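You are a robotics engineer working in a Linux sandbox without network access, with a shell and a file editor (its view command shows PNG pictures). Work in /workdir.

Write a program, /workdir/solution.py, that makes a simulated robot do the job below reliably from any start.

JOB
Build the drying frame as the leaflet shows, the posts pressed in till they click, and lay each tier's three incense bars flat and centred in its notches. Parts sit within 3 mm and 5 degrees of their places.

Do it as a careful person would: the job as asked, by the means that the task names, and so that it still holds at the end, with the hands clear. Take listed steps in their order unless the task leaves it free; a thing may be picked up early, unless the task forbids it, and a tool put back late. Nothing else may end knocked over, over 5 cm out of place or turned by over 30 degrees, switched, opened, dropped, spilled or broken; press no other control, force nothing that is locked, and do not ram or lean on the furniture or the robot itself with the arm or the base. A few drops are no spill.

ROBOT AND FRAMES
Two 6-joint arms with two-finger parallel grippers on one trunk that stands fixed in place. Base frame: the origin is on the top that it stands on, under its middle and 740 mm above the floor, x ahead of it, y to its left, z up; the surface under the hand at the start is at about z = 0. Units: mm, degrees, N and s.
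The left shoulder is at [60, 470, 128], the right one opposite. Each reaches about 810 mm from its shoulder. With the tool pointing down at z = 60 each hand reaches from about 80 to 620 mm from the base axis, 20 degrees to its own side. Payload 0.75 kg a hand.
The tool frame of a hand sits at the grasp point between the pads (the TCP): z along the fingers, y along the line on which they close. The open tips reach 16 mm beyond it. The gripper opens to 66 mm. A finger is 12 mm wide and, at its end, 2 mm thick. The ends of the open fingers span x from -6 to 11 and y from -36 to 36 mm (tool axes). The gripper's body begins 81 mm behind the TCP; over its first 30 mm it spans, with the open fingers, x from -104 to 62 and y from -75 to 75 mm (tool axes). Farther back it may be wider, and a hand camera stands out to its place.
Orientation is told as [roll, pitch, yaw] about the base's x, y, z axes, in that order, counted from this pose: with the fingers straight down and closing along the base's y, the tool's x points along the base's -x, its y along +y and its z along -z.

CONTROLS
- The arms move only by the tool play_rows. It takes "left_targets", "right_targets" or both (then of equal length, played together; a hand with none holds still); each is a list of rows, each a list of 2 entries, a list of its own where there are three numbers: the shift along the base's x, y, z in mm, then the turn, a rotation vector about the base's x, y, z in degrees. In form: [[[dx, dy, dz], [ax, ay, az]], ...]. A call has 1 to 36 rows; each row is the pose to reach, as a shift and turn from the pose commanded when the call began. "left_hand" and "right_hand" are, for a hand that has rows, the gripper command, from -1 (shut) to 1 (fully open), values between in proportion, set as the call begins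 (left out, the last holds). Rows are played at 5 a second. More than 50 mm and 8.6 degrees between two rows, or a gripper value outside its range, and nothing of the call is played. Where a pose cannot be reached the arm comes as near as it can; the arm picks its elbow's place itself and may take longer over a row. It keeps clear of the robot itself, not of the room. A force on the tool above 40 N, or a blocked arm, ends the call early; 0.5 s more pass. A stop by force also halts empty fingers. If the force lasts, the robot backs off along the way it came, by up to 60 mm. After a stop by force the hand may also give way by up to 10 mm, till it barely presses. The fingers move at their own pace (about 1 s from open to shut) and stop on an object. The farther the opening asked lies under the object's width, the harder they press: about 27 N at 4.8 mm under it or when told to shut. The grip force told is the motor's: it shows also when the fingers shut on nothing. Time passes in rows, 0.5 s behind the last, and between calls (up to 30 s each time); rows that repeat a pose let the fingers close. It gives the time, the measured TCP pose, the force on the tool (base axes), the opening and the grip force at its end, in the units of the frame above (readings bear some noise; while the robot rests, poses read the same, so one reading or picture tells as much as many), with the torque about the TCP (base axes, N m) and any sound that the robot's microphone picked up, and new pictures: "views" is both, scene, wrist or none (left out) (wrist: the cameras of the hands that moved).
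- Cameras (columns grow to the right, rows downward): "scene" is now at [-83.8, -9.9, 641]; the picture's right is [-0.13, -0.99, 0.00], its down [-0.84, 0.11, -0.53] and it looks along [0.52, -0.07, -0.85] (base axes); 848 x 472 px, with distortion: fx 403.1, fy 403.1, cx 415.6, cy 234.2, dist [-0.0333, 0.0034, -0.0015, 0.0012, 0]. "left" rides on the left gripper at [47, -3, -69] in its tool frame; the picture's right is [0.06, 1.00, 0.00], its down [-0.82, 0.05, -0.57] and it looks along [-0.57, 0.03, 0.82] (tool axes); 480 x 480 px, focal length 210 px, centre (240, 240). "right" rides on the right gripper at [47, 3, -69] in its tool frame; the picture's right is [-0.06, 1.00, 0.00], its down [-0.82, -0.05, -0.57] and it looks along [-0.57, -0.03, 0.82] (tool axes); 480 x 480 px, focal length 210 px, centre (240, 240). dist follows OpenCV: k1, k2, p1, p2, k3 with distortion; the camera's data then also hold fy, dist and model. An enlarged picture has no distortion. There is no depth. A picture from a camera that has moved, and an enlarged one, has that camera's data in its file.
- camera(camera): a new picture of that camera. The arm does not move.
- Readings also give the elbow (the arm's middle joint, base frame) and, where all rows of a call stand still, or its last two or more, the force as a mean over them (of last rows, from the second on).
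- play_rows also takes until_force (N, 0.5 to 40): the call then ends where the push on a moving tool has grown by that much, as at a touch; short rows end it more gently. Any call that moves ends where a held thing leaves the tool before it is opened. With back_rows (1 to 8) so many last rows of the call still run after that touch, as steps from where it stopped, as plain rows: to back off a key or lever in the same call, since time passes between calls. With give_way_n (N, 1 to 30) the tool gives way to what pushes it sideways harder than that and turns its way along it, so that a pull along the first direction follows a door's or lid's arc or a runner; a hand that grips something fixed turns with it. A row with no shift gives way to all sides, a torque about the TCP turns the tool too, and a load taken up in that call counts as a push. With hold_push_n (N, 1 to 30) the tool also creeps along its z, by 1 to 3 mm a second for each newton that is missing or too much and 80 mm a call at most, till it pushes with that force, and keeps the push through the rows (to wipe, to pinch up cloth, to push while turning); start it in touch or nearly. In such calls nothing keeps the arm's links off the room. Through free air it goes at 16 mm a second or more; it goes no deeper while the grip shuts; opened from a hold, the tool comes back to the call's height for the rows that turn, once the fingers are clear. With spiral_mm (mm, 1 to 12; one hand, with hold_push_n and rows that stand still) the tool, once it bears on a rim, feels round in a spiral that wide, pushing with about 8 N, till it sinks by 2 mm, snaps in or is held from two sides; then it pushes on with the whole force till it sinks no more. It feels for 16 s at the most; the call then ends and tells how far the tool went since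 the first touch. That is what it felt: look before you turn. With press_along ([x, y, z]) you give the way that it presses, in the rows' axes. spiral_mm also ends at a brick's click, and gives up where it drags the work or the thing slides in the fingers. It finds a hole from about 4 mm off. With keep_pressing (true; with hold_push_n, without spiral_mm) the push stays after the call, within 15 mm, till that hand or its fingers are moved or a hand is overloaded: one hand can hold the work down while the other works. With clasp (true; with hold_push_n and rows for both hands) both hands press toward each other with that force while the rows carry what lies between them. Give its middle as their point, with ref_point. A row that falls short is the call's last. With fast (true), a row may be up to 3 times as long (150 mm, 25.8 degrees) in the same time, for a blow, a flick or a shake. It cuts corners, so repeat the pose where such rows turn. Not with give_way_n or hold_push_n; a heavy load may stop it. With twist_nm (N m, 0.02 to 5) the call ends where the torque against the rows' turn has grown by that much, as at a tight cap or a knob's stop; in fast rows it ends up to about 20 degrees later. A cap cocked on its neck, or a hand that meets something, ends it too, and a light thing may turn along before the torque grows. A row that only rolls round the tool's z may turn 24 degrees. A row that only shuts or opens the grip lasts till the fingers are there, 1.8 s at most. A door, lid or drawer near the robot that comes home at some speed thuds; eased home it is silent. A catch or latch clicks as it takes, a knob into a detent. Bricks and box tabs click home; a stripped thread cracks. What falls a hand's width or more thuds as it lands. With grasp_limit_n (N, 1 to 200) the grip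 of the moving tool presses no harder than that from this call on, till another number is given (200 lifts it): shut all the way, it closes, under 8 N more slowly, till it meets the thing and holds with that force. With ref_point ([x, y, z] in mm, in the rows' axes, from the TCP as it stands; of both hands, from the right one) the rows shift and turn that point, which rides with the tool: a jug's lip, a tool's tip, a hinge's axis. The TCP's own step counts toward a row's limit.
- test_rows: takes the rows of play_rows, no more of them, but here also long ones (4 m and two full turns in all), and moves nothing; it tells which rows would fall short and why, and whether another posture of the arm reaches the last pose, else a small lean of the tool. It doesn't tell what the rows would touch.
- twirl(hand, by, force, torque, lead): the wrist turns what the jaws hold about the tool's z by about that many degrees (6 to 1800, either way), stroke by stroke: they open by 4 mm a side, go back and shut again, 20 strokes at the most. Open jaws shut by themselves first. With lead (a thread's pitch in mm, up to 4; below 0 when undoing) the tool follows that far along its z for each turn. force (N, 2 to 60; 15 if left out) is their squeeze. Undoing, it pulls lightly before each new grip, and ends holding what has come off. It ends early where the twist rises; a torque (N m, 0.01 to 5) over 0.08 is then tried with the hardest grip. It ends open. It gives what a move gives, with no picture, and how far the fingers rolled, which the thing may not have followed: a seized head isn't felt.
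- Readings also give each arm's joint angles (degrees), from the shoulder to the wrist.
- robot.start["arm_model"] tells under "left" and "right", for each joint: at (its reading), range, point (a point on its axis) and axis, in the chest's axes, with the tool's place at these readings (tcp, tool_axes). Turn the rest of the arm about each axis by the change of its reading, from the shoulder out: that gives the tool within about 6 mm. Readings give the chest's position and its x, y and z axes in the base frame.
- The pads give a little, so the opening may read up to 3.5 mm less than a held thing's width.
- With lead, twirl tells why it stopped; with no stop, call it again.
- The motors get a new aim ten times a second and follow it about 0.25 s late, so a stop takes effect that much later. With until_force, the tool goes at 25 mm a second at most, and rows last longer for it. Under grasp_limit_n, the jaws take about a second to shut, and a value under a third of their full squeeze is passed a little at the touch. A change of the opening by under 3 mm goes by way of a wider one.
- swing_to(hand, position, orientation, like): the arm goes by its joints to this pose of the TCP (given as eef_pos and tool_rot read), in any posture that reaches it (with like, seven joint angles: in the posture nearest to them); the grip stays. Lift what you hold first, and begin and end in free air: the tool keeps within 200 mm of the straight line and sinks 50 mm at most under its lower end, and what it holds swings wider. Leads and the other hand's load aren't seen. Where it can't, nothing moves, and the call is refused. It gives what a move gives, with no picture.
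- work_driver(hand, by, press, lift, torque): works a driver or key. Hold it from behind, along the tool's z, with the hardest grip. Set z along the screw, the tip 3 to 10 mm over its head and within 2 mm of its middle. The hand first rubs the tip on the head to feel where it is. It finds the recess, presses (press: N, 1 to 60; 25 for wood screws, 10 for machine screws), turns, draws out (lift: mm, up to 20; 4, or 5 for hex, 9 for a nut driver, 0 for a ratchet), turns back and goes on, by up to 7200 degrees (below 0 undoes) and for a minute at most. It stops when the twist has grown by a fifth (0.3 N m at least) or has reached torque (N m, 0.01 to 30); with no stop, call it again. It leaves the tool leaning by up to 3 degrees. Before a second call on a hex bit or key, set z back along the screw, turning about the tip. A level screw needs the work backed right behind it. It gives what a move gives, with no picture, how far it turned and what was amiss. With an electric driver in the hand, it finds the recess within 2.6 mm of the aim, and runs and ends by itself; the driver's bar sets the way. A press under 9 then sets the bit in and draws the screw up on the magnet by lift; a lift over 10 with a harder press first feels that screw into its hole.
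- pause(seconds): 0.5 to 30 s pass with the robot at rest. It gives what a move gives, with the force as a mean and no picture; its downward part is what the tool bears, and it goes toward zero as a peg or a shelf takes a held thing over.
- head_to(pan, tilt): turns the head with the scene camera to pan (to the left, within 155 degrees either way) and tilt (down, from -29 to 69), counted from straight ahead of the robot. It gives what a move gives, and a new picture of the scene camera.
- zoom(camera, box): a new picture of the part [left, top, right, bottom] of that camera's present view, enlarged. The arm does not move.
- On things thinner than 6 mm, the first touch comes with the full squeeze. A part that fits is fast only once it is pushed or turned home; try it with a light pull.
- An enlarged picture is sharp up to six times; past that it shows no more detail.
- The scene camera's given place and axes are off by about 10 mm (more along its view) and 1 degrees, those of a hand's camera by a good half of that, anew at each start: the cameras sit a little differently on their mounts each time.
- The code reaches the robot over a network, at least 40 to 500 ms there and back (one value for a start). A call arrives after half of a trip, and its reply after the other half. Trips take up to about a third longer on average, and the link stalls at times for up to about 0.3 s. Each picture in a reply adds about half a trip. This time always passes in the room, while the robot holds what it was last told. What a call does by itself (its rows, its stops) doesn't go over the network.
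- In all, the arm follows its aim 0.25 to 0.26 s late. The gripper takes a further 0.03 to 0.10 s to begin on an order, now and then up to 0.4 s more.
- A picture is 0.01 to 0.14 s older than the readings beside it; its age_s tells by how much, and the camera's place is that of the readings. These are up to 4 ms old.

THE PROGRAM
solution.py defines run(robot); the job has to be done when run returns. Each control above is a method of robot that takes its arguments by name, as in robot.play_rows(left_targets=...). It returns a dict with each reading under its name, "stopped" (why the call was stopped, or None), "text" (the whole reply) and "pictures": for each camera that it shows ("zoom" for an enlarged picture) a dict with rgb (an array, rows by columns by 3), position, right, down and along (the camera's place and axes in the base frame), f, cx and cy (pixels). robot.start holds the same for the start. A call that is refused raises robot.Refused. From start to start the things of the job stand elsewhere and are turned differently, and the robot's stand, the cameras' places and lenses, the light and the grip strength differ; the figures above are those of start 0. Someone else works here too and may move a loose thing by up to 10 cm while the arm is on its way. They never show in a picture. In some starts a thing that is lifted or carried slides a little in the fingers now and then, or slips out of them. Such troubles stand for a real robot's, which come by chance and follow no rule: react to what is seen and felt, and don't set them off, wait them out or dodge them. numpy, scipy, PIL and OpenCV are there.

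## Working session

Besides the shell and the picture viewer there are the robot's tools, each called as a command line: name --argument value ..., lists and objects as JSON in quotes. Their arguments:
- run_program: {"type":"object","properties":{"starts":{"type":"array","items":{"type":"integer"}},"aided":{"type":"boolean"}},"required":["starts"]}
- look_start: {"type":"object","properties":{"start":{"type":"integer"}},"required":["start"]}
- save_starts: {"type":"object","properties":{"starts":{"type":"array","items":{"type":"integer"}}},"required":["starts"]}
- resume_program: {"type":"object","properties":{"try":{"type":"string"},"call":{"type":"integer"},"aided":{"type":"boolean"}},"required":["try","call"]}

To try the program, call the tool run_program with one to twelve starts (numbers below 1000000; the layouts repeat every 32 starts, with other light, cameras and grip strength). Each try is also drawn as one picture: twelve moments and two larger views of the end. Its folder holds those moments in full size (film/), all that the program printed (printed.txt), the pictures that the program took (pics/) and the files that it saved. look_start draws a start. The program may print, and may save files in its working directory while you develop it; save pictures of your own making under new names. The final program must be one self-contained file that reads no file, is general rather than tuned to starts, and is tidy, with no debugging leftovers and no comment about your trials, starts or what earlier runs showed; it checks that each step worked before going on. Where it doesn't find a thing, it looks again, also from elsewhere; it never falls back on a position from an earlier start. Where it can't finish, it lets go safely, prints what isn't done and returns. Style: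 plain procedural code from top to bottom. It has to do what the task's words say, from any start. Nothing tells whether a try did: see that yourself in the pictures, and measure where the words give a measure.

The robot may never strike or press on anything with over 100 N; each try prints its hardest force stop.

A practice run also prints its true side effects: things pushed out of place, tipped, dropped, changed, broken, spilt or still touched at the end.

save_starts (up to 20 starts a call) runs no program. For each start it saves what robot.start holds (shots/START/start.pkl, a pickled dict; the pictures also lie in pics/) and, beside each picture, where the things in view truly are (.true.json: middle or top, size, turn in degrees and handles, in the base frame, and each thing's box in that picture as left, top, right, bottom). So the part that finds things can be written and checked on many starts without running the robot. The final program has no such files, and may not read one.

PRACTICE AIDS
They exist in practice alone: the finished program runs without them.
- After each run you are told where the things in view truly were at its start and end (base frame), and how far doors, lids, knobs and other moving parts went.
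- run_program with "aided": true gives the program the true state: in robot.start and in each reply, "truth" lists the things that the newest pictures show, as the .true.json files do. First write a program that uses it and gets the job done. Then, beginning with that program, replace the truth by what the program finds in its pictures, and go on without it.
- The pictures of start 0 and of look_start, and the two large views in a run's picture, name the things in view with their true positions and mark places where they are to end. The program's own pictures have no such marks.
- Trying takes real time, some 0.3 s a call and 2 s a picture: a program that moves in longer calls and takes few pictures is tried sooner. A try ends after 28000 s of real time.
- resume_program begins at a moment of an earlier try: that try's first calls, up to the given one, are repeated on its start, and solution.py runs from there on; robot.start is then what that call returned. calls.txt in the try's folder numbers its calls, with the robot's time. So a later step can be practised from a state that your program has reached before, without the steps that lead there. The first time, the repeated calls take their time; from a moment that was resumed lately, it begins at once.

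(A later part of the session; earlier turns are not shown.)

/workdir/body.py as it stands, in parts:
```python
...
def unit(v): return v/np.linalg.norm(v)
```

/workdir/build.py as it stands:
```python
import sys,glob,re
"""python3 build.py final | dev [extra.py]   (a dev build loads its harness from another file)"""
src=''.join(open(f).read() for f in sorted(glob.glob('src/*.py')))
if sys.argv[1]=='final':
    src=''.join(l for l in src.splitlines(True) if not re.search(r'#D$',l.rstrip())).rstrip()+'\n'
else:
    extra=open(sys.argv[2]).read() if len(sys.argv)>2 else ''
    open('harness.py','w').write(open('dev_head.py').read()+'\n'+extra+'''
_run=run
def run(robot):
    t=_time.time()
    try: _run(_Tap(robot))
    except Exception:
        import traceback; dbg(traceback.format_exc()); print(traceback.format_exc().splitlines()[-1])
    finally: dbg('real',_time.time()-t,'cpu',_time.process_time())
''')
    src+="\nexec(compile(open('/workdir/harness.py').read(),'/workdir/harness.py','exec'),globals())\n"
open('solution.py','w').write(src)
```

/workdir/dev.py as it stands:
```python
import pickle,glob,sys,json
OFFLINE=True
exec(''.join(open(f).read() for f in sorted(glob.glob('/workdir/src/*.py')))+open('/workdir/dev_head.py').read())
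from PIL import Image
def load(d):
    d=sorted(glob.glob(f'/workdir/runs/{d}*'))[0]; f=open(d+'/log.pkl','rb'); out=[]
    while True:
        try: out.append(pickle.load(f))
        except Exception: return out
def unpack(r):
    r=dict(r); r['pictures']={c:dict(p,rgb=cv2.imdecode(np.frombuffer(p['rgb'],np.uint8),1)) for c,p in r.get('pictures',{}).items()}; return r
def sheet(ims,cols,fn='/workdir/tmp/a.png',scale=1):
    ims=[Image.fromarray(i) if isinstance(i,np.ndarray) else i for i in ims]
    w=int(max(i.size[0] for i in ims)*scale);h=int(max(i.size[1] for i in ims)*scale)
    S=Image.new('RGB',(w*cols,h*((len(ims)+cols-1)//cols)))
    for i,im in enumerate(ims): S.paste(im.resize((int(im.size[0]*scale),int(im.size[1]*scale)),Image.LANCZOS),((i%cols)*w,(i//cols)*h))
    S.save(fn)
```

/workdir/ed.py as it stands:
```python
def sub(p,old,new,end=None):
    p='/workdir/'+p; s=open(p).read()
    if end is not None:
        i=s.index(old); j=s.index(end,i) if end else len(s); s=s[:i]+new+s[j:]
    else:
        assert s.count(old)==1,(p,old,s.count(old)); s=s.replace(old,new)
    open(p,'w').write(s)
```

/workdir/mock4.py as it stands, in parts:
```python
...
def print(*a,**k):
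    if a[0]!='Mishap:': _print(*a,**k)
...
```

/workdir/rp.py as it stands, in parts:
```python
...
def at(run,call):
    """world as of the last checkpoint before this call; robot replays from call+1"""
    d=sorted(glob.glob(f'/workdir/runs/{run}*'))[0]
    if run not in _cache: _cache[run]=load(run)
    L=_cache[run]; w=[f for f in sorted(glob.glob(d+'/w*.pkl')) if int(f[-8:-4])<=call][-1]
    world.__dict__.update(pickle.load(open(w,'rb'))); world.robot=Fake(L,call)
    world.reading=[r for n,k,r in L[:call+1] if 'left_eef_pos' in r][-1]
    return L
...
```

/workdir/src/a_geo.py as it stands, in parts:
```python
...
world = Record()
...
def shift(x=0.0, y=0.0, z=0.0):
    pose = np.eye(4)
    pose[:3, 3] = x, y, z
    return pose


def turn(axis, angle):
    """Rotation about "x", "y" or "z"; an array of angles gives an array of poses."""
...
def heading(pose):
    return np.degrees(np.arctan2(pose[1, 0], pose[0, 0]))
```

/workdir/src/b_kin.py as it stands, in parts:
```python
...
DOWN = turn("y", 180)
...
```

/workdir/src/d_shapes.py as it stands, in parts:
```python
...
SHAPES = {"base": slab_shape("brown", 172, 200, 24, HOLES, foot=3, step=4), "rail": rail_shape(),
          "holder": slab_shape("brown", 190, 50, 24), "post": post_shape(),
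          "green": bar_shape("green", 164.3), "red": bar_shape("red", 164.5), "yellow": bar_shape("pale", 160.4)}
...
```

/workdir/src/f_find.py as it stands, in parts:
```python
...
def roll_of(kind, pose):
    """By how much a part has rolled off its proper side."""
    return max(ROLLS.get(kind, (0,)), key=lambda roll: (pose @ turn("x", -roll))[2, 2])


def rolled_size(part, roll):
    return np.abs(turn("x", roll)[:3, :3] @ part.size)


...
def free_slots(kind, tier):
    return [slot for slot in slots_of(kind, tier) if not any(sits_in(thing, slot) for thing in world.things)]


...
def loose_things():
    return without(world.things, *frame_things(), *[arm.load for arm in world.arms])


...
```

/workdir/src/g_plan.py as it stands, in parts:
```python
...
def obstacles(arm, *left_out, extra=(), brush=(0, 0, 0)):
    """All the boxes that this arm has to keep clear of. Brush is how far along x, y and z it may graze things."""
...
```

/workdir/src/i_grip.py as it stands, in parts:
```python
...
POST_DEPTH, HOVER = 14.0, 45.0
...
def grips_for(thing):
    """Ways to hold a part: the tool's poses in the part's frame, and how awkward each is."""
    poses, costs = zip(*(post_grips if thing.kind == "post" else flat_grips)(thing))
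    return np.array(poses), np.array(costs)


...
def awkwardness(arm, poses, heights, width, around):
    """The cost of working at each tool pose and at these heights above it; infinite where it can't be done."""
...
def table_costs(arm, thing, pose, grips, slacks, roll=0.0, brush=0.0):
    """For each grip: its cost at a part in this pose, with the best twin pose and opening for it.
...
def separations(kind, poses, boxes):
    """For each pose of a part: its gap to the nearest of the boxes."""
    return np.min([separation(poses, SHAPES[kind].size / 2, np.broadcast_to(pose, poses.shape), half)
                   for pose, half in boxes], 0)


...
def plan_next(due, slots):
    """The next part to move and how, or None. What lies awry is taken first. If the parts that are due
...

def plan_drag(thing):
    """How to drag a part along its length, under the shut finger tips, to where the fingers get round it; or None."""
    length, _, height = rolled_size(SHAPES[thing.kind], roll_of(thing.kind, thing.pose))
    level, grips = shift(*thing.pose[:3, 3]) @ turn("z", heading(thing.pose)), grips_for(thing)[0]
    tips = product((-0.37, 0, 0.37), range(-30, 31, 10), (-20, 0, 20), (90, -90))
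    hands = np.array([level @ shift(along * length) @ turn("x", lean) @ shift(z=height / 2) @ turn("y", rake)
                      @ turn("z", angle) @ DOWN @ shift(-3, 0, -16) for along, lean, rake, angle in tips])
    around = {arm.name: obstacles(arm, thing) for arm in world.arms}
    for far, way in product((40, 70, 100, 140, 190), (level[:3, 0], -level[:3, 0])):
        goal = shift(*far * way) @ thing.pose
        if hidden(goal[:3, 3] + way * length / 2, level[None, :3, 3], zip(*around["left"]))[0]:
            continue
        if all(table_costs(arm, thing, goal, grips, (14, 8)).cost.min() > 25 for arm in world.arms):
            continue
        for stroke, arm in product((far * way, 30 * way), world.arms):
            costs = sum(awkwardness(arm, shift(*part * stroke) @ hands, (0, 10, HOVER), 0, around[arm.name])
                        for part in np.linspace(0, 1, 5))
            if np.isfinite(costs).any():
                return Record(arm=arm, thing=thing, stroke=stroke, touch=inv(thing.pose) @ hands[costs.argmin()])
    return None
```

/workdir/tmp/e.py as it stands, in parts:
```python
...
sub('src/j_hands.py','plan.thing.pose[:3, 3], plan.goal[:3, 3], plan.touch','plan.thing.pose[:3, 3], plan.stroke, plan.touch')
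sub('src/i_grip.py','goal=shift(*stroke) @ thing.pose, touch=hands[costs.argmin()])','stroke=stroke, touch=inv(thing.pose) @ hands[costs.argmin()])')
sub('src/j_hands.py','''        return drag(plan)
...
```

run_program --starts '[141,142,143,144,145,146]' --aided true

```text
start 141: the program ran to its end; ended at 476 s after 190 calls; force stops 0; side effects: none; picture: runs/029_start141/film.png
truly, at the start (base frame, mm): drying frame base middle [432.0, -72.0, 12.0], turned -90.0 degrees; notched rail middle [567.0, 273.0, 14.0], turned -68.0 degrees; notched rail middle [459.0, -393.0, 14.0], turned -13.0 degrees; fresh pine bar middle [431.0, 81.0, 6.0], turned 8.0 degrees; fresh pine bar middle [181.0, 156.0, 6.0], turned -103.0 degrees; fresh pine bar middle [424.0, 367.0, 6.0], turned 163.0 degrees; notched rail middle [353.0, 148.0, 14.0], turned 4.0 degrees; notched rail middle [432.0, -222.0, 14.0], turned -8.0 degrees; fresh rose bar middle [192.0, -74.0, 6.0], turned -91.0 degrees; fresh rose bar middle [119.0, -135.0, 6.0], turned 101.0 degrees; fresh rose bar middle [302.0, -19.0, 6.0], turned -94.0 degrees; notched rail middle [396.0, 209.0, 14.0], turned 0.0 degrees; notched rail middle [421.0, -297.0, 14.0], turned 167.0 degrees; fresh sandalwood bar middle [252.0, -374.0, 6.0], turned 89.0 degrees; fresh sandalwood bar middle [255.0, -47.0, 6.0], turned -84.0 degrees; fresh sandalwood bar middle [314.0, -288.0, 6.0], turned -95.0 degrees
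truly, at the end (base frame, mm): drying frame base middle [432.0, -73.0, 12.0], turned -90.0 degrees; notched rail middle [567.0, 273.0, 14.0], turned -68.0 degrees; notched rail middle [459.0, -393.0, 14.0], turned -13.0 degrees; fresh pine bar middle [431.0, 81.0, 6.0], turned 8.0 degrees; fresh pine bar middle [181.0, 156.0, 6.0], turned -103.0 degrees; fresh pine bar middle [424.0, 367.0, 6.0], turned 163.0 degrees; notched rail middle [353.0, 148.0, 14.0], turned 4.0 degrees; notched rail middle [432.0, -222.0, 14.0], turned -8.0 degrees; fresh rose bar middle [192.0, -74.0, 6.0], turned -91.0 degrees; fresh rose bar middle [119.0, -135.0, 6.0], turned 101.0 degrees; fresh rose bar middle [302.0, -19.0, 6.0], turned -94.0 degrees; notched rail middle [396.0, 209.0, 14.0], turned 0.0 degrees; notched rail middle [421.0, -297.0, 14.0], turned 167.0 degrees; fresh sandalwood bar middle [252.0, -374.0, 6.0], turned 89.0 degrees; fresh sandalwood bar middle [255.0, -47.0, 6.0], turned -84.0 degrees; fresh sandalwood bar middle [314.0, -288.0, 6.0], turned -95.0 degrees
Mishap: the post has slipped out
The frame is built and filled.

start 142: the program ran to its end; ended at 418 s after 169 calls; force stops 0; side effects: none; picture: runs/029_start142/film.png
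truly, at the start (base frame, mm): drying frame base middle [409.0, -76.0, 12.0], turned -91.0 degrees; notched rail middle [406.0, 67.0, 14.0], turned 0.0 degrees; notched rail middle [471.0, -392.0, 14.0], turned -95.0 degrees; fresh pine bar middle [279.0, 216.0, 6.0], turned -98.0 degrees; fresh pine bar middle [123.0, 46.0, 6.0], turned 118.0 degrees; fresh pine bar middle [162.0, 291.0, 6.0], turned 110.0 degrees; notched rail middle [401.0, 155.0, 14.0], turned -2.0 degrees; notched rail middle [406.0, -213.0, 14.0], turned -2.0 degrees; fresh rose bar middle [194.0, -42.0, 6.0], turned -88.0 degrees; fresh rose bar middle [228.0, -41.0, 6.0], turned -91.0 degrees; fresh rose bar middle [275.0, -82.0, 6.0], turned -101.0 degrees; notched rail middle [405.0, 208.0, 14.0], turned -1.0 degrees; notched rail middle [391.0, -327.0, 14.0], turned -107.0 degrees; fresh sandalwood bar middle [190.0, -229.0, 6.0], turned -76.0 degrees; fresh sandalwood bar middle [75.0, -195.0, 6.0], turned -119.0 degrees; fresh sandalwood bar middle [274.0, -313.0, 6.0], turned -70.0 degrees
truly, at the end (base frame, mm): drying frame base middle [408.0, -75.0, 12.0], turned -92.0 degrees; notched rail middle [406.0, 67.0, 14.0], turned 0.0 degrees; notched rail middle [471.0, -392.0, 14.0], turned -95.0 degrees; fresh pine bar middle [279.0, 216.0, 6.0], turned -98.0 degrees; fresh pine bar middle [123.0, 46.0, 6.0], turned 118.0 degrees; fresh pine bar middle [162.0, 291.0, 6.0], turned 110.0 degrees; notched rail middle [401.0, 155.0, 14.0], turned -2.0 degrees; notched rail middle [406.0, -213.0, 14.0], turned -2.0 degrees; fresh rose bar middle [194.0, -42.0, 6.0], turned -88.0 degrees; fresh rose bar middle [228.0, -41.0, 6.0], turned -91.0 degrees; fresh rose bar middle [275.0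, -82.0, 6.0], turned -101.0 degrees; notched rail middle [405.0, 208.0, 14.0], turned -1.0 degrees; notched rail middle [391.0, -327.0, 14.0], turned -107.0 degrees; fresh sandalwood bar middle [190.0, -229.0, 6.0], turned -76.0 degrees; fresh sandalwood bar middle [75.0, -195.0, 6.0], turned -119.0 degrees; fresh sandalwood bar middle [274.0, -313.0, 6.0], turned -70.0 degrees
The frame is built and filled.

start 143: the program ran to its end; ended at 605 s after 246 calls; force stops 0; side effects: none; picture: runs/029_start143/film.png
truly, at the start (base frame, mm): drying frame base middle [362.0, -10.0, 12.0], turned -86.0 degrees; notched rail middle [348.0, 127.0, 14.0], turned 3.0 degrees; notched rail middle [388.0, -326.0, 14.0], turned -146.0 degrees; fresh pine bar middle [48.0, 201.0, 6.0], turned 49.0 degrees; fresh pine bar middle [428.0, 430.0, 6.0], turned -26.0 degrees; fresh pine bar middle [226.0, 224.0, 6.0], turned -96.0 degrees; notched rail middle [359.0, 198.0, 14.0], turned 4.0 degrees; notched rail middle [340.0, -175.0, 14.0], turned 21.0 degrees; fresh rose bar middle [108.0, -5.0, 6.0], turned -118.0 degrees; fresh rose bar middle [191.0, 16.0, 6.0], turned -89.0 degrees; fresh rose bar middle [239.0, 3.0, 6.0], turned -92.0 degrees; notched rail middle [395.0, 256.0, 14.0], turned 0.0 degrees; notched rail middle [347.0, -245.0, 14.0], turned -3.0 degrees; fresh sandalwood bar middle [187.0, -283.0, 6.0], turned -100.0 degrees; fresh sandalwood bar middle [-4.0, -149.0, 6.0], turned -121.0 degrees; fresh sandalwood bar middle [231.0, -178.0, 6.0], turned -90.0 degrees
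truly, at the end (base frame, mm): drying frame base middle [362.0, -10.0, 12.0], turned -86.0 degrees; notched rail middle [348.0, 127.0, 14.0], turned 3.0 degrees; notched rail middle [388.0, -326.0, 14.0], turned -146.0 degrees; fresh pine bar middle [48.0, 201.0, 6.0], turned 49.0 degrees; fresh pine bar middle [428.0, 430.0, 6.0], turned -26.0 degrees; fresh pine bar middle [226.0, 224.0, 6.0], turned -96.0 degrees; notched rail middle [359.0, 198.0, 14.0], turned 4.0 degrees; notched rail middle [340.0, -175.0, 14.0], turned 21.0 degrees; fresh rose bar middle [108.0, -5.0, 6.0], turned -118.0 degrees; fresh rose bar middle [191.0, 16.0, 6.0], turned -89.0 degrees; fresh rose bar middle [239.0, 3.0, 6.0], turned -92.0 degrees; notched rail middle [395.0, 257.0, 14.0], turned 0.0 degrees; notched rail middle [347.0, -245.0, 14.0], turned -3.0 degrees; fresh sandalwood bar middle [187.0, -283.0, 6.0], turned -100.0 degrees; fresh sandalwood bar middle [-4.0, -149.0, 6.0], turned -121.0 degrees; fresh sandalwood bar middle [231.0, -178.0, 6.0], turned -90.0 degrees
Mishap: the post has slipped out
Mishap: the post does not click with this end down
Mishap: the post is not where it was
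The frame is built and filled.

start 144: the program ran to its end; ended at 447 s after 179 calls; force stops 0; side effects: none; picture: runs/029_start144/film.png
truly, at the start (base frame, mm): drying frame base middle [320.0, -50.0, 12.0], turned -93.0 degrees; notched rail middle [295.0, 87.0, 14.0], turned -1.0 degrees; notched rail middle [307.0, -187.0, 14.0], turned -2.0 degrees; fresh pine bar middle [-16.0, 199.0, 6.0], turned -97.0 degrees; fresh pine bar middle [334.0, 146.0, 6.0], turned -4.0 degrees; fresh pine bar middle [183.0, 292.0, 6.0], turned 97.0 degrees; notched rail middle [303.0, 377.0, 14.0], turned -143.0 degrees; notched rail middle [333.0, -270.0, 14.0], turned -23.0 degrees; fresh rose bar middle [92.0, 82.0, 6.0], turned -98.0 degrees; fresh rose bar middle [-8.0, -155.0, 6.0], turned -35.0 degrees; fresh rose bar middle [156.0, -3.0, 6.0], turned -80.0 degrees; notched rail middle [299.0, 217.0, 14.0], turned 4.0 degrees; notched rail middle [348.0, -398.0, 14.0], turned 153.0 degrees; fresh sandalwood bar middle [96.0, -254.0, 6.0], turned -86.0 degrees; fresh sandalwood bar middle [148.0, -201.0, 6.0], turned -84.0 degrees; fresh sandalwood bar middle [192.0, -185.0, 6.0], turned -88.0 degrees
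truly, at the end (base frame, mm): drying frame base middle [318.0, -49.0, 12.0], turned -93.0 degrees; notched rail middle [295.0, 87.0, 14.0], turned -1.0 degrees; notched rail middle [307.0, -187.0, 14.0], turned -2.0 degrees; fresh pine bar middle [-16.0, 199.0, 6.0], turned -97.0 degrees; fresh pine bar middle [334.0, 146.0, 6.0], turned -4.0 degrees; fresh pine bar middle [183.0, 292.0, 6.0], turned 97.0 degrees; notched rail middle [303.0, 377.0, 14.0], turned -143.0 degrees; notched rail middle [333.0, -270.0, 14.0], turned -23.0 degrees; fresh rose bar middle [92.0, 82.0, 6.0], turned -98.0 degrees; fresh rose bar middle [-8.0, -155.0, 6.0], turned -35.0 degrees; fresh rose bar middle [156.0, -3.0, 6.0], turned -80.0 degrees; notched rail middle [299.0, 217.0, 14.0], turned 4.0 degrees; notched rail middle [348.0, -398.0, 14.0], turned 153.0 degrees; fresh sandalwood bar middle [96.0, -254.0, 6.0], turned -86.0 degrees; fresh sandalwood bar middle [148.0, -201.0, 6.0], turned -84.0 degrees; fresh sandalwood bar middle [192.0, -185.0, 6.0], turned -88.0 degrees
Mishap: the post has slipped out
The frame is built and filled.

start 145: the program ran to its end; ended at 657 s after 258 calls; force stops 0; side effects: none; picture: runs/029_start145/film.png
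truly, at the start (base frame, mm): drying frame base middle [379.0, 2.0, 12.0], turned -88.0 degrees; notched rail middle [254.0, 137.0, 14.0], turned -174.0 degrees; notched rail middle [375.0, -136.0, 14.0], turned 2.0 degrees; fresh pine bar middle [85.0, 152.0, 6.0], turned -93.0 degrees; fresh pine bar middle [371.0, 234.0, 6.0], turned -20.0 degrees; fresh pine bar middle [146.0, 215.0, 6.0], turned -84.0 degrees; notched rail middle [16.0, 172.0, 14.0], turned 71.0 degrees; notched rail middle [358.0, -211.0, 14.0], turned 2.0 degrees; fresh rose bar middle [137.0, 30.0, 6.0], turned -85.0 degrees; fresh rose bar middle [188.0, -15.0, 6.0], turned -88.0 degrees; fresh rose bar middle [238.0, 21.0, 6.0], turned -97.0 degrees; notched rail middle [295.0, 451.0, 14.0], turned 1.0 degrees; notched rail middle [349.0, -333.0, 14.0], turned -55.0 degrees; fresh sandalwood bar middle [0.0, -136.0, 6.0], turned -50.0 degrees; fresh sandalwood bar middle [152.0, -208.0, 6.0], turned -101.0 degrees; fresh sandalwood bar middle [222.0, -190.0, 6.0], turned -90.0 degrees
truly, at the end (base frame, mm): drying frame base middle [378.0, 3.0, 12.0], turned -88.0 degrees; notched rail middle [254.0, 137.0, 14.0], turned -174.0 degrees; notched rail middle [375.0, -136.0, 14.0], turned 2.0 degrees; fresh pine bar middle [85.0, 152.0, 6.0], turned -93.0 degrees; fresh pine bar middle [371.0, 234.0, 6.0], turned -20.0 degrees; fresh pine bar middle [146.0, 215.0, 6.0], turned -84.0 degrees; notched rail middle [16.0, 172.0, 14.0], turned 71.0 degrees; notched rail middle [358.0, -211.0, 14.0], turned 2.0 degrees; fresh rose bar middle [137.0, 30.0, 6.0], turned -85.0 degrees; fresh rose bar middle [188.0, -15.0, 6.0], turned -88.0 degrees; fresh rose bar middle [238.0, 21.0,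 6.0], turned -97.0 degrees; notched rail middle [295.0, 451.0, 14.0], turned 1.0 degrees; notched rail middle [349.0, -333.0, 14.0], turned -55.0 degrees; fresh sandalwood bar middle [0.0, -136.0, 6.0], turned -50.0 degrees; fresh sandalwood bar middle [152.0, -208.0, 6.0], turned -101.0 degrees; fresh sandalwood bar middle [222.0, -190.0, 6.0], turned -90.0 degrees
Mishap: the post has slipped out
Mishap: the post does not click with this end down
Mishap: the post does not lie between the fingers as it should
Mishap: the post is not where it was
The frame is built and filled.

start 146: the program ran to its end; ended at 628 s after 237 calls; force stops 0; side effects: none; picture: runs/029_start146/film.png
truly, at the start (base frame, mm): drying frame base middle [413.0, -26.0, 12.0], turned -87.0 degrees; notched rail middle [416.0, 149.0, 14.0], turned 26.0 degrees; notched rail middle [397.0, -178.0, 14.0], turned -8.0 degrees; fresh pine bar middle [144.0, 161.0, 6.0], turned -59.0 degrees; fresh pine bar middle [248.0, 155.0, 6.0], turned -93.0 degrees; fresh pine bar middle [294.0, 116.0, 6.0], turned -91.0 degrees; notched rail middle [639.0, 255.0, 14.0], turned 58.0 degrees; notched rail middle [430.0, -257.0, 14.0], turned -5.0 degrees; fresh rose bar middle [149.0, -40.0, 6.0], turned -89.0 degrees; fresh rose bar middle [217.0, -64.0, 6.0], turned -68.0 degrees; fresh rose bar middle [288.0, -134.0, 6.0], turned 98.0 degrees; notched rail middle [334.0, 354.0, 14.0], turned -167.0 degrees; notched rail middle [454.0, -401.0, 14.0], turned -172.0 degrees; fresh sandalwood bar middle [198.0, -245.0, 6.0], turned -90.0 degrees; fresh sandalwood bar middle [245.0, -322.0, 6.0], turned -92.0 degrees; fresh sandalwood bar middle [58.0, -158.0, 6.0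], turned 69.0 degrees
truly, at the end (base frame, mm): drying frame base middle [414.0, -27.0, 12.0], turned -87.0 degrees; notched rail middle [416.0, 149.0, 14.0], turned 26.0 degrees; notched rail middle [397.0, -178.0, 14.0], turned -8.0 degrees; fresh pine bar middle [144.0, 161.0, 6.0], turned -59.0 degrees; fresh pine bar middle [248.0, 155.0, 6.0], turned -93.0 degrees; fresh pine bar middle [294.0, 116.0, 6.0], turned -91.0 degrees; notched rail middle [639.0, 255.0, 14.0], turned 58.0 degrees; notched rail middle [430.0, -257.0, 14.0], turned -5.0 degrees; fresh rose bar middle [149.0, -40.0, 6.0], turned -89.0 degrees; fresh rose bar middle [217.0, -64.0, 6.0], turned -68.0 degrees; fresh rose bar middle [288.0, -134.0, 6.0], turned 98.0 degrees; notched rail middle [334.0, 354.0, 14.0], turned -167.0 degrees; notched rail middle [454.0, -401.0, 14.0], turned -172.0 degrees; fresh sandalwood bar middle [198.0, -245.0, 6.0], turned -90.0 degrees; fresh sandalwood bar middle [245.0, -322.0, 6.0], turned -92.0 degrees; fresh sandalwood bar middle [58.0, -158.0, 6.0], turned 69.0 degrees
Mishap: the post has slipped out
Mishap: there is no way to bring a post to its place
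Mishap: there is no way to bring a post to its place
Mishap: there is no way to bring a post to its place
Mishap: there is no way to bring a post to its place
Mishap: there is no way to bring a post to its place
Mishap: there is no way to bring a post to its place
Mishap: there is no way to bring a post to its place
Mishap: there is no way to bring a post to its place
Mishap: there is no way to bring a post to its place
Giving up: too many mishaps in a row. Not done: the posts, the lowest rails, the green bars, the middle rails, the red bars, the top rails, the yellow bars.
```

```bash
cd /workdir; grep -h "INJECT\|MISHAP\|plan\|two views\|SOUND" runs/029_start146/dbg.txt | cut -c1-170 | head -40; ls runs/029_start146 | grep "^v" | tr '\n' ' ' | tail -c 600; cat v.py
```

```text
[59 142.4] plan post left 2.02 [497.64 241.18  62.92] [ 46.01   0.   -10.96] [-0.71  0.    0.71] 36.00 True [ 63. -60.  52.]
[71 183.4] INJECT post [512.05 -19.78 113.14] [ 0.99 -0.1  -0.08]
[75 188.4] MISHAP the post has slipped out
[84 219.8] two views 0 [532.6  -94.58   6.15] 90.30 [0.   0.02] [0.98 0.77] [95. 98.] 0.93
[84 219.8] two views 0 [532.6  -94.56   6.15] 90.28 [0.   0.02] [0.76 0.98] [98. 95.] 0.79
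[84 219.8] two views 0 [-180.6   439.44    6.42] 169.50 [-0.04  0.  ] [0.   0.66] [ 0. 53.] 0.06
[84 219.8] two views 0 [ 535.66 -134.16   54.91] 72.50 [ 0.98 -0.18] [0.14 0.65] [98. 97.] 0.03
[85 219.8] plan post left 2.29 [451.48 243.14  62.94] [ 46.01   0.   -10.96] [-0.71  0.    0.71] 36.00 True [ 63. -60.  52.]
[109 272.6] SOUND snap
[115 287.3] plan post left 0.79 [405.34 245.08  62.96] [48.64  0.   -9.03] [-0.87  0.    0.5 ] 36.00 True [-63. -60.  52.]
[139 345.6] SOUND snap
[145 360.2] plan post left 0.51 [359.33 246.89  62.98] [49.75  0.   -7.83] [-0.92  0.    0.38] 36.00 True [63. 60. 52.]
[170 419.9] SOUND snap
[176 434.7] MISHAP there is no way to bring a post to its place
[182 457.8] two views 0 [532.89 -94.54   5.89] 90.46 [ 0.   -0.01] [0.99 0.71] [96. 90.] 0.91
[182 457.8] two views 0 [532.93 -94.55   5.85] 90.49 [ 0.   -0.01] [0.71 0.99] [90. 88.] 0.91
[182 457.8] two views 0 [ 681.52 -331.02    4.95] 68.50 [0.02 0.  ] [0.   0.53] [ 4. 34.] 0.06
[183 457.8] MISHAP there is no way to bring a post to its place
[189 481.8] two views 0 [532.88 -94.56   5.85] 90.53 [ 0.01 -0.01] [0.98 0.7 ] [96. 90.] 0.90
[189 481.8] two views 0 [532.94 -94.57   5.8 ] 90.50 [ 0. -0.] [0.7  0.98] [90. 92.] 0.90
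[189 481.8] two views 0 [ 550.45 -164.7    18.79] 95.14 [ 1.   -0.08] [0.29 0.64] [97. 28.] 0.17
[190 481.8] MISHAP there is no way to bring a post to its place
[197 506.1] two views 0 [533.16 -93.67   5.65] 90.04 [-0.    0.09] [0.93 0.71] [98. 91.] 0.88
[197 506.1] two views 0 [533.05 -93.64   5.72] 90.14 [-0.   -0.02] [0.71 0.95] [91. 98.] 0.89
[197 506.1] two views 0 [740.13 336.48  12.06] 46.36 [-0.06 -0.01] [0.   0.67] [ 0. 87.] 0.03
[198 506.1] MISHAP there is no way to bring a post to its place
[204 528.4] two views 0 [532.92 -94.53   5.86] 90.47 [0. 0.] [0.99 0.7 ] [96. 90.] 0.90
[204 528.4] two views 0 [533.   -94.54   5.8 ] 90.41 [ 0.   -0.03] [0.7  0.99] [90. 96.] 0.90
[204 528.4] two views 0 [ 550.43 -163.9    27.96] 94.89 [ 1.   -0.08] [0.26 0.57] [97. 28.] 0.19
[204 528.4] two views 0 [ 538.65 -140.67   46.16] 137.30 [ 0.99 -0.09] [0.11 0.19] [96. 96.] 0.03
[205 528.4] MISHAP there is no way to bring a post to its place
[213 553.0] two views 0 [533.13 -93.66   5.64] 90.20 [-0.   -0.01] [1.   0.69] [98. 91.] 0.91
[213 553.0] two views 0 [533.13 -93.66   5.64] 90.22 [-0.   -0.01] [0.7 1. ] [91. 98.] 0.91
[214 553.0] MISHAP there is no way to bring a post to its place
[221 577.0] two views 0 [532.88 -94.54   5.89] 90.48 [0. 0.] [0.98 0.71] [96. 90.] 0.91
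[221 577.0] two views 0 [532.94 -94.55   5.84] 90.46 [ 0.   -0.03] [0.71 0.99] [90. 95.] 0.91
[221 577.0] two views 0 [ 550.56 -163.95   27.63] 92.36 [ 1.   -0.08] [0.24 0.57] [97. 28.] 0.19
[221 577.0] two views 0 [ 538.92 -138.3    50.35] -50.82 [1.   0.02] [0.08 0.54] [97. 28.] 0.03
[222 577.0] MISHAP there is no way to bring a post to its place
[228 602.1] two views 0 [532.96 -93.65   5.75] 90.18 [-0.   -0.01] [0.99 0.71] [97. 91.] 0.91
8_placed0.jpg v0204_two19_0.jpg v0204_two19_1.jpg v0204_two3_0.jpg v0204_two3_1.jpg v0204_two90_0.jpg v0204_two90_1.jpg v0205_placed0.jpg v0213_two90_0.jpg v0213_two90_1.jpg v0213_two91_0.jpg v0213_two91_1.jpg v0214_placed0.jpg v0221_two18_0.jpg v0221_two18_1.jpg v0221_two3_0.jpg v0221_two3_1.jpg v0221_two90_0.jpg v0221_two90_1.jpg v0221_two91_0.jpg v0221_two91_1.jpg v0222_placed0.jpg v0228_two3_0.jpg v0228_two3_1.jpg v0228_two91_0.jpg v0228_two91_1.jpg v0229_placed0.jpg v0236_two20_0.jpg v0236_two20_1.jpg v0236_two3_0.jpg v0236_two3_1.jpg v0236_two91_0.jpg v0236_two91_1.jpg v0237_placed0.jpg import sys,glob
from PIL import Image
cols=int(sys.argv[1]); H=int(sys.argv[2]); fs=[f for a in sys.argv[3:] for f in sorted(glob.glob('/workdir/runs/'+a))]
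ims=[Image.open(f).convert('RGB') for f in fs]; ims=[i.resize((i.size[0]*H//i.size[1],H),Image.LANCZOS) for i in ims]
rows=[ims[i:i+cols] for i in range(0,len(ims),cols)]
S=Image.new('RGB',(max(sum(i.size[0] for i in r) for r in rows),H*len(rows)))
for y,r in enumerate(rows):
    x=0
    for i in r: S.paste(i,(x,y*H)); x+=i.size[0]
S.save('/workdir/tmp/a.png'); print([f.split('/')[-1] for f in fs],S.size)
```

```bash
cd /workdir; python3 v.py 2 480 '029_start146/v0182_two91_*' '029_start146/v0204_two90_*'
```

```text
['v0182_two91_0.jpg', 'v0182_two91_1.jpg', 'v0204_two90_0.jpg', 'v0204_two90_1.jpg'] (1336, 960)
```

View /workdir/tmp/a.png

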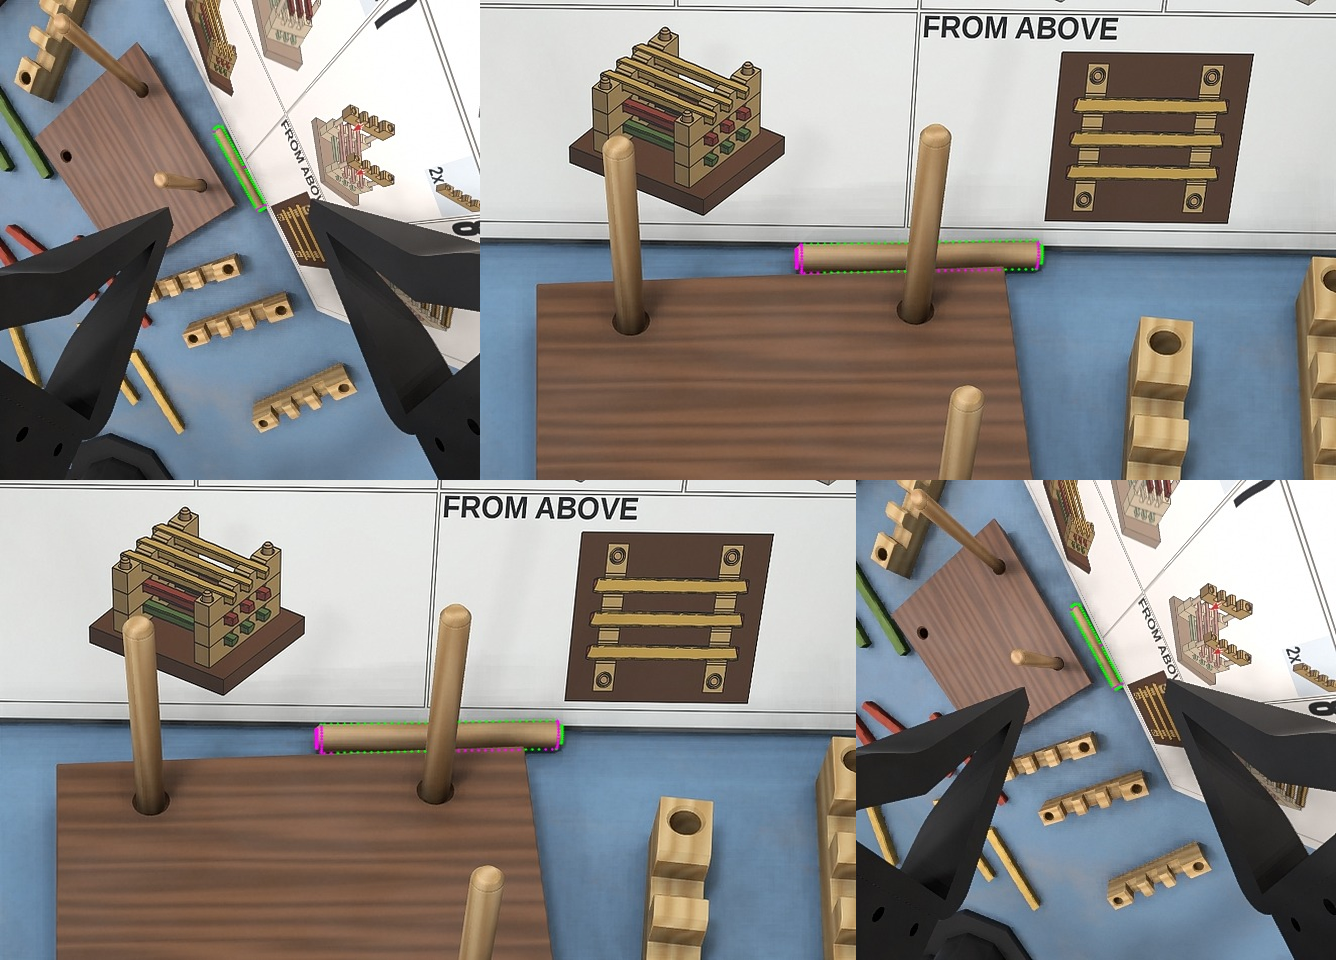

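```bash
cd /workdir; ls runs/029_start146/w*; cat > t70.py <<'EOF'
exec(open('rp.py').read())
import time
L=at('029_start146',183); world.mishaps=0
p=[t for t in loose_things() if t.kind=='post'][0]; print(p.pose[:3,3],heading(p.pose),world.leaflet,world.base.pose[:3,3],[(t.kind,t.pose[:2,3].round()) for t in loose_things() if t.pose[0,3]>350])
g=grips_for(p)[0]
for dx,dy in ((0,0),(-4,0),(-8,0),(-12,0),(-16,0),(0,-40),(0,-100),(0,-140),(0,-190),(-10,-30),(-20,-50)):
    P=shift(dx,dy)@p.pose
    print(dx,dy,[[round(table_costs(a,p,P,g,(14,8),brush=b).cost.min(),1) for b in (0,4,8)] for a in world.arms])
t=time.time(); print(plan_drag(p),time.time()-t)
EOF
python3 t70.py
```

```text
runs/029_start146/w0058.pkl
runs/029_start146/w0084.pkl
runs/029_start146/w0114.pkl
runs/029_start146/w0144.pkl
runs/029_start146/w0175.pkl
runs/029_start146/w0182.pkl
runs/029_start146/w0189.pkl
runs/029_start146/w0197.pkl
runs/029_start146/w0204.pkl
runs/029_start146/w0213.pkl
runs/029_start146/w0221.pkl
runs/029_start146/w0228.pkl
runs/029_start146/w0236.pkl
[532.78 -94.52   6.  ] 90.46346579467696 (np.float64(538.5), np.float64(-313.5), np.float64(126.0)) [419.91 -31.12  12.  ] [('holder', array([429., 244.])), ('rail', array([426., 144.])), ('rail', array([ 433., -262.])), ('rail', array([ 401., -183.])), ('rail', array([ 455., -407.])), ('rail', array([651., 248.])), ('post', array([533., -95.]))]
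0 0 [[np.float64(inf), np.float64(inf), np.float64(inf)], [np.float64(inf), np.float64(inf), np.float64(inf)]]
-4 0 [[np.float64(inf), np.float64(inf), np.float64(inf)], [np.float64(inf), np.float64(inf), np.float64(inf)]]
-8 0 [[np.float64(inf), np.float64(inf), np.float64(inf)], [np.float64(inf), np.float64(inf), np.float64(inf)]]
-12 0 [[np.float64(inf), np.float64(inf), np.float64(inf)], [np.float64(inf), np.float64(inf), np.float64(23.3)]]
-16 0 [[np.float64(inf), np.float64(inf), np.float64(inf)], [np.float64(inf), np.float64(inf), np.float64(23.9)]]
0 -40 [[np.float64(inf), np.float64(inf), np.float64(inf)], [np.float64(inf), np.float64(inf), np.float64(inf)]]
0 -100 [[np.float64(inf), np.float64(inf), np.float64(inf)], [np.float64(inf), np.float64(inf), np.float64(inf)]]
0 -140 [[np.float64(inf), np.float64(inf), np.float64(inf)], [np.float64(inf), np.float64(inf), np.float64(inf)]]
0 -190 [[np.float64(inf), np.float64(inf), np.float64(inf)], [np.float64(inf), np.float64(inf), np.float64(inf)]]
-10 -30 [[np.float64(inf), np.float64(inf), np.float64(inf)], [np.float64(inf), np.float64(15.9), np.float64(23.9)]]
-20 -50 [[np.float64(inf), np.float64(inf), np.float64(inf)], [np.float64(2.6), np.float64(10.5), np.float64(18.5)]]
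None 2.7627720832824707
```

```bash
cd /workdir; python3 - <<'EOF'
from ed import sub
sub('src/i_grip.py','def plan_drag(thing):','''def plan_drag(thing):
    """How to drag a part, under the shut finger tips, toward a place where the fingers get round it; or None."""
    length, _, height = rolled_size(SHAPES[thing.kind], roll_of(thing.kind, thing.pose))
    level, grips = shift(*thing.pose[:3, 3]) @ turn("z", heading(thing.pose)), grips_for(thing)[0]
    tips = product((-0.37, 0, 0.37), range(-30, 31, 10), (-20, 0, 20), (90, -90))
    hands = np.array([level @ shift(along * length) @ turn("x", lean) @ shift(z=height / 2) @ turn("y", rake)
                      @ turn("z", angle) @ DOWN @ shift(-3, 0, -16) for along, lean, rake, angle in tips])
    around = {arm.name: obstacles(arm, thing) for arm in world.arms}
    ways = product((0, 40, -40, 70, -70, 100, -100, 140, -140, 190, -190), (0, 20, -20, 40, -40))
    for way in [level[:3, :2] @ way for way in sorted(ways, key=lambda way: abs(way[0]) + 2.5 * abs(way[1]))[1:]]:
        passed = np.array([shift(*part * way) @ thing.pose for part in np.linspace(0, 1, 12)])
        room = separations(thing.kind, passed, zip(*around["left"]))
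        if room.min() < min(room[0], 0) - 3:
            continue
        if all(table_costs(arm, thing, passed[-1], grips, (14, 8)).cost.min() > 25 for arm in world.arms):
            continue
        for stroke, arm in product((way, 30 * unit(way)), world.arms):
            costs = sum(awkwardness(arm, shift(*part * stroke) @ hands, (0, 10, HOVER), 0, around[arm.name])
                        for part in np.linspace(0, 1, 5))
            if np.isfinite(costs).any():
                return Record(arm=arm, thing=thing, stroke=stroke, touch=inv(thing.pose) @ hands[costs.argmin()])
    return None


''','')
EOF
tail -5 src/i_grip.py; cat >> t70.py <<'EOF'
for i in range(6):
    pl=plan_next([p],free_slots('post',0))
    if pl: print('plan',pl.cost,pl.thing.kind); break
    pl=plan_drag(p); print(pl.arm.name,pl.stroke,pl.touch[:3,3],(p.pose@pl.touch)[:3,:3].round(2).tolist()); f=min(1,14/max(abs(pl.stroke[0]),1)); p.pose=shift(*pl.stroke*[.5*f,f,0])@p.pose
EOF
python3 t70.py | tail -8 | cut -c1-250; cat mock4.py
```

```text
            if np.isfinite(costs).any():
                return Record(arm=arm, thing=thing, stroke=stroke, touch=inv(thing.pose) @ hands[costs.argmin()])
    return None


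       [  0.  ,   0.  ,   0.  ,   1.  ]]), slot=None, foot_known=np.False_), stroke=array([-13.2 , -26.94,   0.  ]), touch=array([[  0.  ,  -0.94,   0.34, -45.43],
       [ -0.98,  -0.06,  -0.16,   6.61],
       [  0.17,  -0.34,  -0.93,  20.19],
       [  0.  ,   0.  ,   0.  ,   1.  ]])) 2.2375009059906006
right [-13.2  -26.94   0.  ] [-45.43   6.61  20.19] [[0.98, 0.07, 0.16], [0.01, -0.94, 0.34], [0.17, -0.34, -0.93]]
right [  0.24 -30.     0.  ] [-39.96   3.    22.  ] [[1.0, 0.01, -0.0], [0.01, -1.0, -0.0], [-0.0, 0.0, -1.0]]
right [-19.68 -40.16   0.  ] [-39.96  10.34  19.65] [[0.94, 0.01, 0.34], [0.01, -1.0, 0.0], [0.34, -0.0, -0.94]]
plan 21.173342025638725 post
exec(open('mock.py').read().split("if __name__=='__main__':\n    for s in map(int,sys.argv[1:]):\n        setup")[0])
# a post that has rolled up against something: can it be brought into the frame?
LOG=[]; import os
def dbg(*a):
    if a[0] in('plan','MISHAP'): LOG.append(a[1] if a[0]=='plan' else 'M:'+str(a[1]))
_print=print
def print(*a,**k):
    if a[0]!='Mishap:': _print(*a,**k)
MOST_MISHAPS=1
n=int(sys.argv[1])
for s in map(int,sys.argv[2:]):
  rng=np.random.default_rng(s)
  for trial in range(n):
    setup(s); t=time.time(); LOG.clear(); world.mirages=[]
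    P=things_of('post'); k=rng.integers(4); slots=slots_of('post')
    order=[0,1,2,3]; rest=[p for p in P[1:]]
    for p,j in zip(rest,[j for j in order if j!=k]):
        if j<k: p.slot=slots[j]; p.pose=world.base.pose@slots[j]
    p=P[0]; p.foot_known=False; H=things_of('holder')[0].pose[:2,3]; B=world.base.pose[:2,3]
    poses,halves=obstacles(world.arms[0],p); boxes=list(zip(poses[1:],halves[1:]))
    while True:
        c=H+(B-H)*rng.uniform(0,1.2)+rng.normal(size=2)*60; T=shift(*c,6)@turn('z',rng.uniform(0,360))
        if separations('post',T[None],boxes)[0]>0.2: break
    way=rng.choice([-1,1])
    for _ in range(200):   # rolls on till it lies against things
        opts=[T@shift(0,way*1.0),T@shift(54)@turn('z',-way*1.0)@shift(-54),T@shift(-54)@turn('z',way*1.0)@shift(54)]
        ok=np.flatnonzero(separations('post',np.array(opts),boxes)>0.1)
        if not len(ok): break
        T=opts[ok[0]]
    p.pose=T; res='ok'
    if os.environ.get('ONLY') and f'{s}/{trial}' not in os.environ['ONLY'].split(): continue
    try:
        for m in range(14):
            if p.slot is not None: break
            persist(advance)
        else: res='LOOP'
    except Trouble as e: res='FAIL'
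    print(s,trial,k,T[:2,3].round(),round(heading(T)),'gap',separations('post',T[None],boxes)[0].round(1),res,' '.join(LOG[:12]),f'{time.time()-t:.0f}s',flush=True)
    if res!='ok': pickle.dump({k:v for k,v in world.__dict__.items() if k!='robot'},open(f'tmp/case_{s}_{trial}.pkl','wb'))
```

```bash
cd /workdir; (echo "RESUME='/workdir/runs/029_start146/w0175.pkl'; STOP_AFTER=-1; DROP_P=0"; cat inject.py) > tmp/x.py; python3 build.py dev tmp/x.py; sed -n '172,178p' runs/029_start146/calls.txt | cut -c1-150
```

```text
172 425.0 s play_rows
173 426.1 s play_rows
174 428.9 s play_rows
175 434.7 s play_rows
176 434.9 s zoom
177 439.6 s zoom
178 442.0 s zoom
```

resume_program --try "029_start146" --call 175 --aided true

```text
start 146: the program ran to its end; ended at 897 s after 166 calls; force stops 0; side effects: none; picture: runs/030_start146/film.png
truly, at the start (base frame, mm): drying frame base middle [413.0, -26.0, 12.0], turned -87.0 degrees; notched rail middle [416.0, 149.0, 14.0], turned 26.0 degrees; notched rail middle [397.0, -178.0, 14.0], turned -8.0 degrees; fresh pine bar middle [144.0, 161.0, 6.0], turned -59.0 degrees; fresh pine bar middle [248.0, 155.0, 6.0], turned -93.0 degrees; fresh pine bar middle [294.0, 116.0, 6.0], turned -91.0 degrees; notched rail middle [639.0, 255.0, 14.0], turned 58.0 degrees; notched rail middle [430.0, -257.0, 14.0], turned -5.0 degrees; fresh rose bar middle [149.0, -40.0, 6.0], turned -89.0 degrees; fresh rose bar middle [217.0, -64.0, 6.0], turned -68.0 degrees; fresh rose bar middle [288.0, -134.0, 6.0], turned 98.0 degrees; notched rail middle [334.0, 354.0, 14.0], turned -167.0 degrees; notched rail middle [454.0, -401.0, 14.0], turned -172.0 degrees; fresh sandalwood bar middle [198.0, -245.0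, 6.0], turned -90.0 degrees; fresh sandalwood bar middle [245.0, -322.0, 6.0], turned -92.0 degrees; fresh sandalwood bar middle [58.0, -158.0, 6.0], turned 69.0 degrees
truly, at the end (base frame, mm): drying frame base middle [414.0, -26.0, 12.0], turned -84.0 degrees; notched rail middle [416.0, 149.0, 14.0], turned 26.0 degrees; notched rail middle [102.0, 71.0, 14.0], turned 90.0 degrees; fresh pine bar middle [144.0, 161.0, 6.0], turned -59.0 degrees; fresh pine bar middle [248.0, 155.0, 6.0], turned -93.0 degrees; fresh pine bar middle [294.0, 116.0, 6.0], turned -91.0 degrees; notched rail middle [639.0, 255.0, 14.0], turned 58.0 degrees; notched rail middle [430.0, -257.0, 14.0], turned -5.0 degrees; fresh rose bar middle [149.0, -40.0, 6.0], turned -89.0 degrees; fresh rose bar middle [217.0, -64.0, 6.0], turned -68.0 degrees; fresh rose bar middle [288.0, -134.0, 6.0], turned 98.0 degrees; notched rail middle [334.0, 354.0, 14.0], turned -167.0 degrees; notched rail middle [454.0, -401.0, 14.0], turned -172.0 degrees; fresh sandalwood bar middle [198.0, -245.0, 6.0], turned -90.0 degrees; fresh sandalwood bar middle [245.0, -322.0, 6.0], turned -92.0 degrees; fresh sandalwood bar middle [58.0, -158.0, 6.0], turned 69.0 degrees
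Mishap: the fingers do not get down to the post
The frame is built and filled.
```

```bash
cd /workdir; grep -h "MISHAP\|plan\|two views.*0\.[7-9].$\|SOUND\|drag\|down\|shut\|press\|frame\|STOP" runs/030_start146/dbg.txt | cut -c1-170 | head -60; python3 v.py 4 330 '030_start146/v*drag*' '030_start146/v*look*'
```

```text
[177 435.9] frame [ 0.03 -0.03  0.    0.    0.    0.01] [0.93]
[177 435.9] plan drag right [532.75 -94.6    6.  ] [-13.27 -26.9    0.  ] [-45.43   6.61  20.19] [ 0.34 -0.16 -0.93]
[183 457.1] drag [ 1.48  1.1   1.07  0.73 -0.62  0.22] [0.6, 0.0, 5.3]
[185 461.0] dragged [-14.01 -27.72  -7.13   0.01   0.2    0.12] [0.3, 0.6, -0.2]
[190 473.5] find frame 1 [-0.02 -0.18  0.    0.    0.   -0.03] [0.95]
[206 506.8] two views 0 [516.16 -95.74   6.15] 88.83 [0.   0.01] [0.94 0.47] [96. 53.] 0.76
[206 506.8] two views 0 [516.18 -95.76   6.39] 88.60 [ 0.01 -0.01] [0.45 0.94] [55. 95.] 0.76
[206 506.8] two views 0 [516.13 -95.77   6.38] 88.73 [0.01 0.02] [0.45 0.94] [55. 96.] 0.76
[268 688.1] frame [0.08 0.17 0.   0.   0.   0.02] [0.92]
[268 688.1] plan post right 31.23 [515.97 -95.75   6.  ] [42.83  0.   12.11] [-0.38  0.   -0.92] 20.00 True [-63.  60.  52.]
[277 719.6] down [ 7.07  4.42 22.56]
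[277 719.6] MISHAP the fingers do not get down to the post
[280 727.1] find frame 1 [0.6  0.23 0.   0.   0.   2.98] [0.97]
[281 727.1] frame [0.06 0.1  0.   0.   0.   0.11] [0.94]
[281 727.1] plan rail right 10.01 [ 401.26 -182.75   14.  ] [20.5  0.   9. ] [ 0.  0. -1.] 46.00 False [110.  75.  14.]
[286 744.0] down [-1.07 -0.77 -2.16]
[288 746.7] shut 20.60 31.70 [-1.43 -1.16 -1.67 -0.54  0.31 -0.14]
[296 770.3] frame [ 0. -0.  0.  0.  0.  0.] [0.94]
[296 770.3] plan drag right [515.35 -98.34   6.02] [ -0.97 -39.99   0.  ] [45.43 -4.82 20.69] [-0.34  0.08 -0.94]
[302 789.2] drag [ 1.22  0.54  0.64  0.35 -0.65 -0.33] [-0.7, -1.7, 5.2]
[304 793.3] dragged [ -1.76 -40.36  -5.61   0.05  -0.23  -0.11] [0.8, 0.1, -1.0]
[309 806.5] find frame 1 [-0.04 -0.14  0.    0.    0.   -0.03] [0.96]
[318 833.0] two views 0 [520.59 -99.12   4.79] 93.67 [-0.04  0.  ] [1.   0.71] [98. 41.] 0.91
[319 833.0] frame [0.05 0.14 0.   0.   0.   0.03] [0.94]
[319 833.0] plan post right 21.22 [519.43 -98.95   6.  ] [ 37.97   0.   -14.66] [-0.5   0.    0.87] 20.00 True [-63.  60.  52.]
[325 855.7] down [-0.22  0.29  1.94]
[327 858.2] shut 10.60 32.00 [ 0.32  0.3   2.13  0.17 -0.09 -0.07]
[332 871.7] frame [ 0.02 -0.02  0.    0.    0.    0.02] [0.9]
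[332 871.7] aim frame [-0.43 -0.58  0.02 -0.05  0.26 -0.22] [0.89 0.96] [287. 355.] held [-0.99 -0.11 -0.34  0.03  0.09  0.15] [0.95 0.95] [21. 76.]
[336 879.7] SOUND snap
[336 881.6] press 3 [ 0.19  0.23 -1.05 -0.05 -0.2  -0.09] [0.4, -0.7, 5.2] True
['v0184_drag0.jpg', 'v0186_drag0.jpg', 'v0303_drag0.jpg', 'v0305_drag0.jpg', 'v0181_look0.jpg', 'v0271_look0.jpg', 'v0284_look0.jpg', 'v0300_look0.jpg', 'v0322_look0.jpg'] (1320, 990)
```

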